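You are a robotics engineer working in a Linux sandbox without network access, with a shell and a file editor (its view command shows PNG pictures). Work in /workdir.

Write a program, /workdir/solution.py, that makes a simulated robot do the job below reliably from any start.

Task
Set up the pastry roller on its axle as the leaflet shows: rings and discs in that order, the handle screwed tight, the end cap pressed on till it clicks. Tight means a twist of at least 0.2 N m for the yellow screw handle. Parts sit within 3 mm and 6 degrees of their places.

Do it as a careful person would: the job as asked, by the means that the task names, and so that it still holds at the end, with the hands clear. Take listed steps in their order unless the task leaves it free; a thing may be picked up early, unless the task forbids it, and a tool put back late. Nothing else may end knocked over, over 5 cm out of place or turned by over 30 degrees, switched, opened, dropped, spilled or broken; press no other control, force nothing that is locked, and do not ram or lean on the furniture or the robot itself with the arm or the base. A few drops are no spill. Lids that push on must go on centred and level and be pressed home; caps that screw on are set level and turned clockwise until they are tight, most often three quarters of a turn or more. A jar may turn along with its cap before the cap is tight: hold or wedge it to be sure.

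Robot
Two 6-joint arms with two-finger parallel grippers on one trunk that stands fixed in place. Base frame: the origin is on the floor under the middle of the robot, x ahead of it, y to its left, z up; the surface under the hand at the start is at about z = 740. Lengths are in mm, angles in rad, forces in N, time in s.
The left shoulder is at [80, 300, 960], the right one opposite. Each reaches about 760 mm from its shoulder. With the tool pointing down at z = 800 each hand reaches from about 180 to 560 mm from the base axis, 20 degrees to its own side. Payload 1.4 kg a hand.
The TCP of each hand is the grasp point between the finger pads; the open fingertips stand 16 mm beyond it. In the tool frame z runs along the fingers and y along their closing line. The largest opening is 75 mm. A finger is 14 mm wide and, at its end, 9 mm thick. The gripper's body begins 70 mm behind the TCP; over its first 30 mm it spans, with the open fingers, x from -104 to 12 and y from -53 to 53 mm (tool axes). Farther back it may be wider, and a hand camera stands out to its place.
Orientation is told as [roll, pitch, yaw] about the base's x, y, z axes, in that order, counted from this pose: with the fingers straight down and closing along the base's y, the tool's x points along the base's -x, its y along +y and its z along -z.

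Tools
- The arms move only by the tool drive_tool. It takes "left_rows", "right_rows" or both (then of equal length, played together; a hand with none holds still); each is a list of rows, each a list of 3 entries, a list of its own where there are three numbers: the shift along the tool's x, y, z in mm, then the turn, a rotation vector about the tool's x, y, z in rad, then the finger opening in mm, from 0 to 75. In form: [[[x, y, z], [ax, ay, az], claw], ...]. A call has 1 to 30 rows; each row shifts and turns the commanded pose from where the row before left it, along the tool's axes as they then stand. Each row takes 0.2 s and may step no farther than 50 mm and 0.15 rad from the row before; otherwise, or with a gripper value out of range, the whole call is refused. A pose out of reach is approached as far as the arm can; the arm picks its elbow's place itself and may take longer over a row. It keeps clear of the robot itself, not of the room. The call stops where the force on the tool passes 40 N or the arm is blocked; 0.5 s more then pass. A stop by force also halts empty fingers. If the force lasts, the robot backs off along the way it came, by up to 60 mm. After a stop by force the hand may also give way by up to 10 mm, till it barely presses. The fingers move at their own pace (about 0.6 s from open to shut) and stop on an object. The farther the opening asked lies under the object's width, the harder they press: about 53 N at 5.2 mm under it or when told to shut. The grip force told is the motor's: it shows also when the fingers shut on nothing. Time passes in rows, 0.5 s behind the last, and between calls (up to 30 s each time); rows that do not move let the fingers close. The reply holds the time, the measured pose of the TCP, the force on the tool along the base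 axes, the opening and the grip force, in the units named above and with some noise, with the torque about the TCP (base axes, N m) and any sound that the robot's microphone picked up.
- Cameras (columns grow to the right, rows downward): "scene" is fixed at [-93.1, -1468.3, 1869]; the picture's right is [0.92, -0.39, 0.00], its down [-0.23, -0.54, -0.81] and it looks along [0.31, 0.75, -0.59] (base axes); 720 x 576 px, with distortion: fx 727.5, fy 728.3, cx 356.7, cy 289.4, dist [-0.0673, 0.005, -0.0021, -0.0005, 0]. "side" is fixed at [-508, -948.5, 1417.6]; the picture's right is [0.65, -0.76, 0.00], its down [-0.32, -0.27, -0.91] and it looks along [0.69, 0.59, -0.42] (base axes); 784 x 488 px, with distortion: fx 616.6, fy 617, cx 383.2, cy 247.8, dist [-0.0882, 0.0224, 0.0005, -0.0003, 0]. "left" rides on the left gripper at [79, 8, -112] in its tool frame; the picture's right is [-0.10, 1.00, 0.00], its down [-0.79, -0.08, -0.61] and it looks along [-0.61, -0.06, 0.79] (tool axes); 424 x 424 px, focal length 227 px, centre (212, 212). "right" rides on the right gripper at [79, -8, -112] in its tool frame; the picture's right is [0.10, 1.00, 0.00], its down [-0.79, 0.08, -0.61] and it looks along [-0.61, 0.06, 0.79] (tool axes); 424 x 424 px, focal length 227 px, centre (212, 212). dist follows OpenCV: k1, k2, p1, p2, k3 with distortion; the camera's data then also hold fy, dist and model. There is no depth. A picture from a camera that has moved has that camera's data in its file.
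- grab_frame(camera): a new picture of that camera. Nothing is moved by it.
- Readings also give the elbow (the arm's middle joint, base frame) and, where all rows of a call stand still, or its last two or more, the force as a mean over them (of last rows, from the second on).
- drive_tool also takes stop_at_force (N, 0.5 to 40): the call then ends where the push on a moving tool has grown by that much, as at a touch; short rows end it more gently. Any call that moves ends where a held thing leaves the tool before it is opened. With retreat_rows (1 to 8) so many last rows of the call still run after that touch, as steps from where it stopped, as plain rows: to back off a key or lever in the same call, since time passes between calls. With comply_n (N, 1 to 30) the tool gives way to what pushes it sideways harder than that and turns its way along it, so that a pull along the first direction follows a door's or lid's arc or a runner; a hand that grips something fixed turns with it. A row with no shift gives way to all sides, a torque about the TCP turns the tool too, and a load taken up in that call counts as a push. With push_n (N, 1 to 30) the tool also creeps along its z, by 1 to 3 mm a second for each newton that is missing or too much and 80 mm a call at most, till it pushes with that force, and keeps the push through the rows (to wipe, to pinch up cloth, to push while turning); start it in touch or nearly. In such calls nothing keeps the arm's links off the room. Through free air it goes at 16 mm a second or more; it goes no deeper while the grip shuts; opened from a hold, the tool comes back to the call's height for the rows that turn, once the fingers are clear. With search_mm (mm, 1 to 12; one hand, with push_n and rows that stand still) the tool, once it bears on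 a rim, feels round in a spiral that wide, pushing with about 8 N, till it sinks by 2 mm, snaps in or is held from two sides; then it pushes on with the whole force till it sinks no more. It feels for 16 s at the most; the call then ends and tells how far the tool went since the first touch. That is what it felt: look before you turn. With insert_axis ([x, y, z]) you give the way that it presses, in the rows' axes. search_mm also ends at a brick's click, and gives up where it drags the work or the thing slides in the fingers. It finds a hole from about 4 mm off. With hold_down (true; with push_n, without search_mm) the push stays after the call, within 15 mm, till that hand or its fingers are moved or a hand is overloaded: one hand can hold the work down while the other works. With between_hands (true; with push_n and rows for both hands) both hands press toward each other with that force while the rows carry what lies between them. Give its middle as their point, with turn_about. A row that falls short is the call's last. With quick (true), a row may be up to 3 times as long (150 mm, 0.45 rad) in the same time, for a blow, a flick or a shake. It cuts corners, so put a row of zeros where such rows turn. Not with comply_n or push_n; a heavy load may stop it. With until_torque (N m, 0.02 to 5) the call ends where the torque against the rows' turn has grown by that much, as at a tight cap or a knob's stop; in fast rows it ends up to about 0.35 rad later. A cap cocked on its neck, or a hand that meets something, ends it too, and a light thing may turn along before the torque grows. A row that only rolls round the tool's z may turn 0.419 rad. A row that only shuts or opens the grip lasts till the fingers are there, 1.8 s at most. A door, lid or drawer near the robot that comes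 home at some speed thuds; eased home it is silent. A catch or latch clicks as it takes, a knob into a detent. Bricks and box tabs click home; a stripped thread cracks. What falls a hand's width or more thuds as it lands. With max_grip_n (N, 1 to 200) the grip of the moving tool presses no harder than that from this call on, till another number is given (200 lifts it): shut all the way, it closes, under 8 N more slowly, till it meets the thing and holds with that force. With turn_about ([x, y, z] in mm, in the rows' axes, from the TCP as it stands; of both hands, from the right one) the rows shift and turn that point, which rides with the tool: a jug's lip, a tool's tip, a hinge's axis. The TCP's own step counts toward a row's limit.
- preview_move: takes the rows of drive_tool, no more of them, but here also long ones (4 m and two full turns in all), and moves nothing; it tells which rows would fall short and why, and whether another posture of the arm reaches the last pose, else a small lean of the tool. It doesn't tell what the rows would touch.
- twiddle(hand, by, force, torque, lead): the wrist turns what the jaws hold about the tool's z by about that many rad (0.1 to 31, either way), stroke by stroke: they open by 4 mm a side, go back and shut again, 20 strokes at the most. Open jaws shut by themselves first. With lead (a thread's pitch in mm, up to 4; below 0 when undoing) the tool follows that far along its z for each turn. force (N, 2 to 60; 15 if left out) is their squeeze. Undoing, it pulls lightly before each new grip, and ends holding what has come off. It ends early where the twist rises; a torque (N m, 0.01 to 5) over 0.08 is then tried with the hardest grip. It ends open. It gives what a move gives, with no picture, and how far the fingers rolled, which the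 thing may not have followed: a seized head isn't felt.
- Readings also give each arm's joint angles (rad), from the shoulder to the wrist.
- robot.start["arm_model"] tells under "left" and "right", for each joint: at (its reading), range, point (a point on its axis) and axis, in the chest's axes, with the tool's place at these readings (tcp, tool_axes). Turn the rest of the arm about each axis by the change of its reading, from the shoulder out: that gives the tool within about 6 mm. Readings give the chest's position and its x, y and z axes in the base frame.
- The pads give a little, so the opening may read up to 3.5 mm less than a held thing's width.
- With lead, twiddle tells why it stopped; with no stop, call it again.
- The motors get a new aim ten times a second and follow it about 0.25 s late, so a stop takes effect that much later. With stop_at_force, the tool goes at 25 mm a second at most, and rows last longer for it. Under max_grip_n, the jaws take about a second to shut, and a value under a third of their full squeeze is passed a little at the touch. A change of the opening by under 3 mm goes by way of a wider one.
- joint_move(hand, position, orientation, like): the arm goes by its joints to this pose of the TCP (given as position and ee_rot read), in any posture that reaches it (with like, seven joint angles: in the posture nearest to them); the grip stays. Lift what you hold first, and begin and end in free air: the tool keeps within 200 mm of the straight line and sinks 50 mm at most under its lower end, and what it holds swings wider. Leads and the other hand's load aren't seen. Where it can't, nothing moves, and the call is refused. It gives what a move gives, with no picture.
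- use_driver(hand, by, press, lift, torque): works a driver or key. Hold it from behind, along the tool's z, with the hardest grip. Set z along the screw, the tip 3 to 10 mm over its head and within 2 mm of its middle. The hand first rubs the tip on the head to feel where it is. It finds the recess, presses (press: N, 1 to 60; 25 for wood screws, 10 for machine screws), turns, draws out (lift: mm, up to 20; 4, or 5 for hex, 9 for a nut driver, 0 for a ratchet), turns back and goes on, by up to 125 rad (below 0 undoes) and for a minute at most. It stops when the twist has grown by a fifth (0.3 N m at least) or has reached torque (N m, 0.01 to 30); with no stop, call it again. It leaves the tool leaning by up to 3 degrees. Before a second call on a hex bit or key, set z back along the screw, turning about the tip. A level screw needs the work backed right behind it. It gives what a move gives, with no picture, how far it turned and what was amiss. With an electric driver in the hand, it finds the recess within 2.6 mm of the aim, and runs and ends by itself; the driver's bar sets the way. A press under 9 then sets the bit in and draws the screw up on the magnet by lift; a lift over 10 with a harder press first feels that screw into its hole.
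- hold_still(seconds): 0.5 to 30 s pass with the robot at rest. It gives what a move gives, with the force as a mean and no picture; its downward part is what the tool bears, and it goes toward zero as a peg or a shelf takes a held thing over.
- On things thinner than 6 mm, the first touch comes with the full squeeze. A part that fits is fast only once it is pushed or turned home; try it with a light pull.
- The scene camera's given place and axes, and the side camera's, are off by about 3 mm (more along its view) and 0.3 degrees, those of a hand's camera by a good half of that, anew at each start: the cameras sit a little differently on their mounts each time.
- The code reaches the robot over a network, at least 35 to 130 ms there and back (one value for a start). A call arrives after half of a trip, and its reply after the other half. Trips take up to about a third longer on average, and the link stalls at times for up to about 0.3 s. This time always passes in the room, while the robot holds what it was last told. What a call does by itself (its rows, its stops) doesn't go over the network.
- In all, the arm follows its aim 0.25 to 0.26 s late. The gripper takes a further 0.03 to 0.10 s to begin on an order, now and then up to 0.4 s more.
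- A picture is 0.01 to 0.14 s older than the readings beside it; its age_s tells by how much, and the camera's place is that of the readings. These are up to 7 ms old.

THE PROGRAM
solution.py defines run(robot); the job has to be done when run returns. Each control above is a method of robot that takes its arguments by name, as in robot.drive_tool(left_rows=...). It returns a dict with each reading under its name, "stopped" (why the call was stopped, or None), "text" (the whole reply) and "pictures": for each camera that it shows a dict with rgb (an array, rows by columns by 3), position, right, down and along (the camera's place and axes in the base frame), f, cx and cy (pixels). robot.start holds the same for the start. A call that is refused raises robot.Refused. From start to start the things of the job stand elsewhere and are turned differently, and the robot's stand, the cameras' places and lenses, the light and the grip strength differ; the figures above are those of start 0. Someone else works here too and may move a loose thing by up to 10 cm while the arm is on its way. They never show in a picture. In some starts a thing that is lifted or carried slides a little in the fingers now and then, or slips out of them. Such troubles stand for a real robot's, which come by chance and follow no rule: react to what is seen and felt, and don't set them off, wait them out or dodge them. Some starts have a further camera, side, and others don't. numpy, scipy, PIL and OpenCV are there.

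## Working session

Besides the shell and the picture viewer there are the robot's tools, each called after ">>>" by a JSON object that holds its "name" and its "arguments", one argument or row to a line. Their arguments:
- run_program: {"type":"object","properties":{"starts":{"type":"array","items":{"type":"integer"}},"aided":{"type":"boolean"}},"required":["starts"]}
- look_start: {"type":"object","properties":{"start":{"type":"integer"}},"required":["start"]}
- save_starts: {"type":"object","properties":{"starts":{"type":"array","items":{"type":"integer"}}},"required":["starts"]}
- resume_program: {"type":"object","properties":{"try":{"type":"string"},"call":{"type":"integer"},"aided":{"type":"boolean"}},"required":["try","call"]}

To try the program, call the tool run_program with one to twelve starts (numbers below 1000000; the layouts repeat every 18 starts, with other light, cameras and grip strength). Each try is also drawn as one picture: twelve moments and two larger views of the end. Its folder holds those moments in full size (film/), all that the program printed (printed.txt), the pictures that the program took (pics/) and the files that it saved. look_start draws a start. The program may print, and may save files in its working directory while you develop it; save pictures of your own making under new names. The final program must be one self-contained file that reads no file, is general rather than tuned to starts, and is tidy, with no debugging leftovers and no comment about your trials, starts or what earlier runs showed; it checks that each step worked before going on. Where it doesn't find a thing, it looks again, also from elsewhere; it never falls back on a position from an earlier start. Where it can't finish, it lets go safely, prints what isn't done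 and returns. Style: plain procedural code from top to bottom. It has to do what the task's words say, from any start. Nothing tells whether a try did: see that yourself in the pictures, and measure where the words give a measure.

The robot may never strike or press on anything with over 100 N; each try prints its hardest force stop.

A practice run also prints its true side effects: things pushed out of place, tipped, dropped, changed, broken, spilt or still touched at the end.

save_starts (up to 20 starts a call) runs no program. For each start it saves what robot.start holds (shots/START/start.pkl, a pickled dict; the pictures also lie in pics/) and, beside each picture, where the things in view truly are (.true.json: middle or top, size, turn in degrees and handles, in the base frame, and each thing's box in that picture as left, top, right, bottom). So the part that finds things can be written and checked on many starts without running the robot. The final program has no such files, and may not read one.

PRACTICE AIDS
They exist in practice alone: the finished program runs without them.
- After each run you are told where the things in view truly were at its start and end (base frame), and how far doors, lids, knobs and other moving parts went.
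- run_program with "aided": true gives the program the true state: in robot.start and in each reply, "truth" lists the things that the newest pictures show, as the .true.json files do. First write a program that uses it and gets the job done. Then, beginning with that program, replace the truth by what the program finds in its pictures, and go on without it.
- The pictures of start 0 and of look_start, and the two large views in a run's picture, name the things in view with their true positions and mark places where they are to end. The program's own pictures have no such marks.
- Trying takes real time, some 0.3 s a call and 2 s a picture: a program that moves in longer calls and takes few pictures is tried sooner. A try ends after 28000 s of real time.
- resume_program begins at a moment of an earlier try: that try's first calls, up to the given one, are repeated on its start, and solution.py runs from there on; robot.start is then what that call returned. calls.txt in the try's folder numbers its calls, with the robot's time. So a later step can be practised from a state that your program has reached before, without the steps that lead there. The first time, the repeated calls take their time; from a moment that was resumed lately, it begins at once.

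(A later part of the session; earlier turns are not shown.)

View /workdir/check_197_search.png

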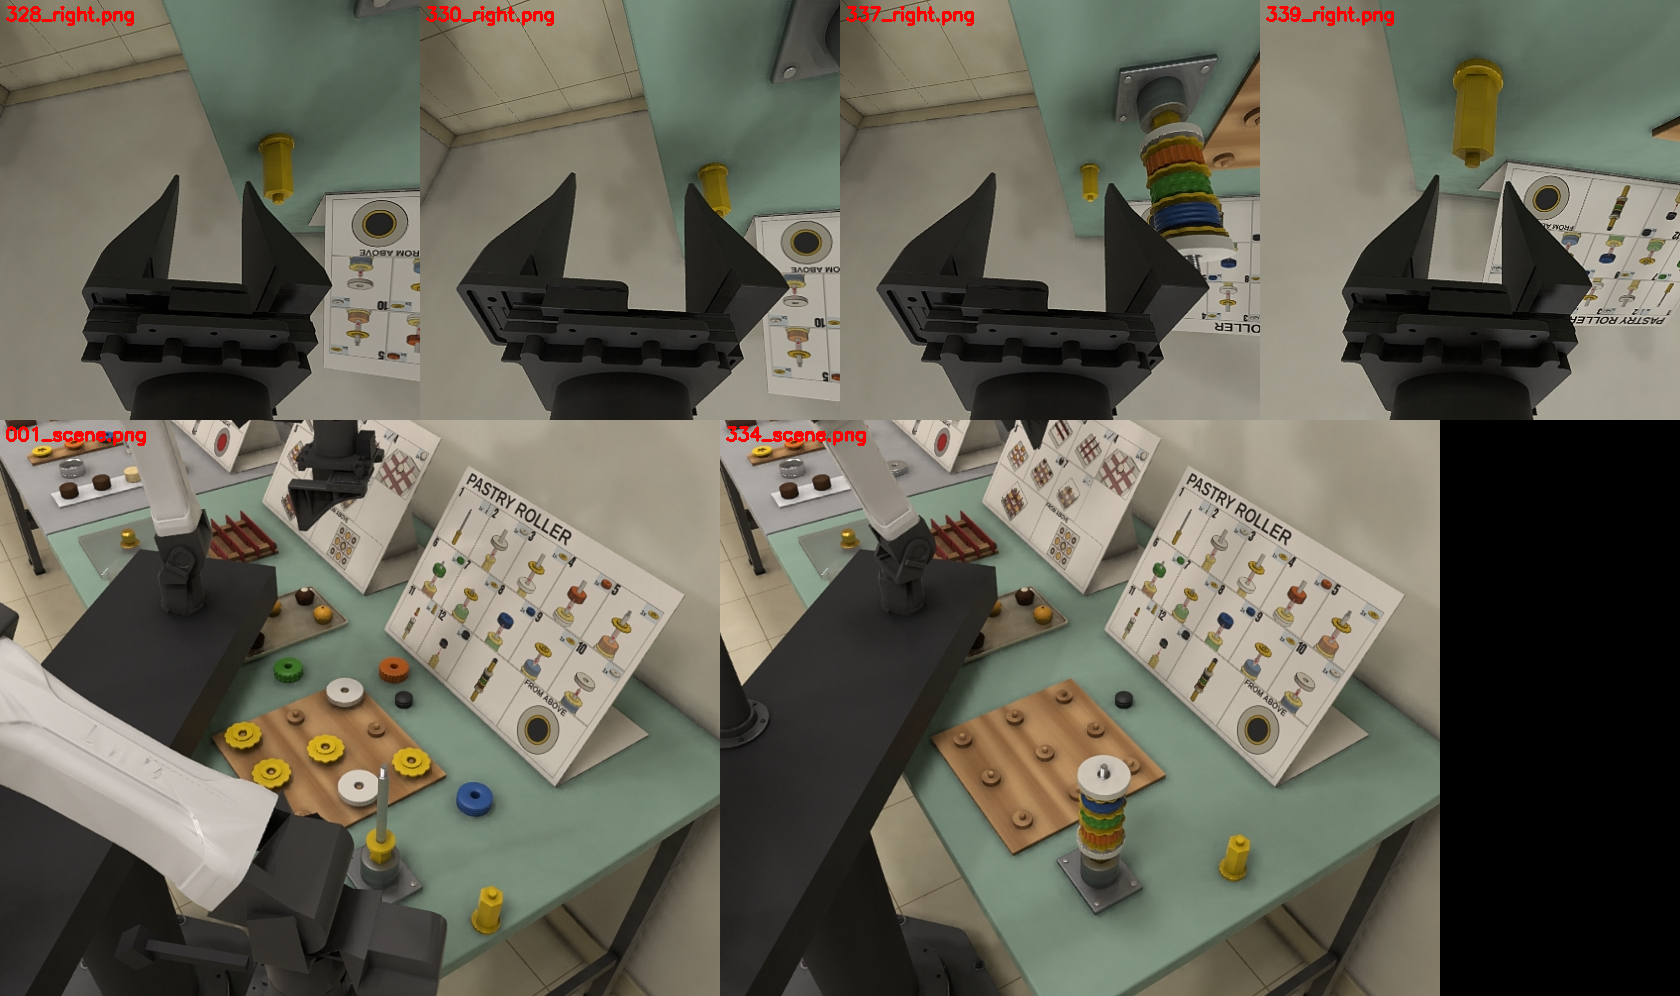

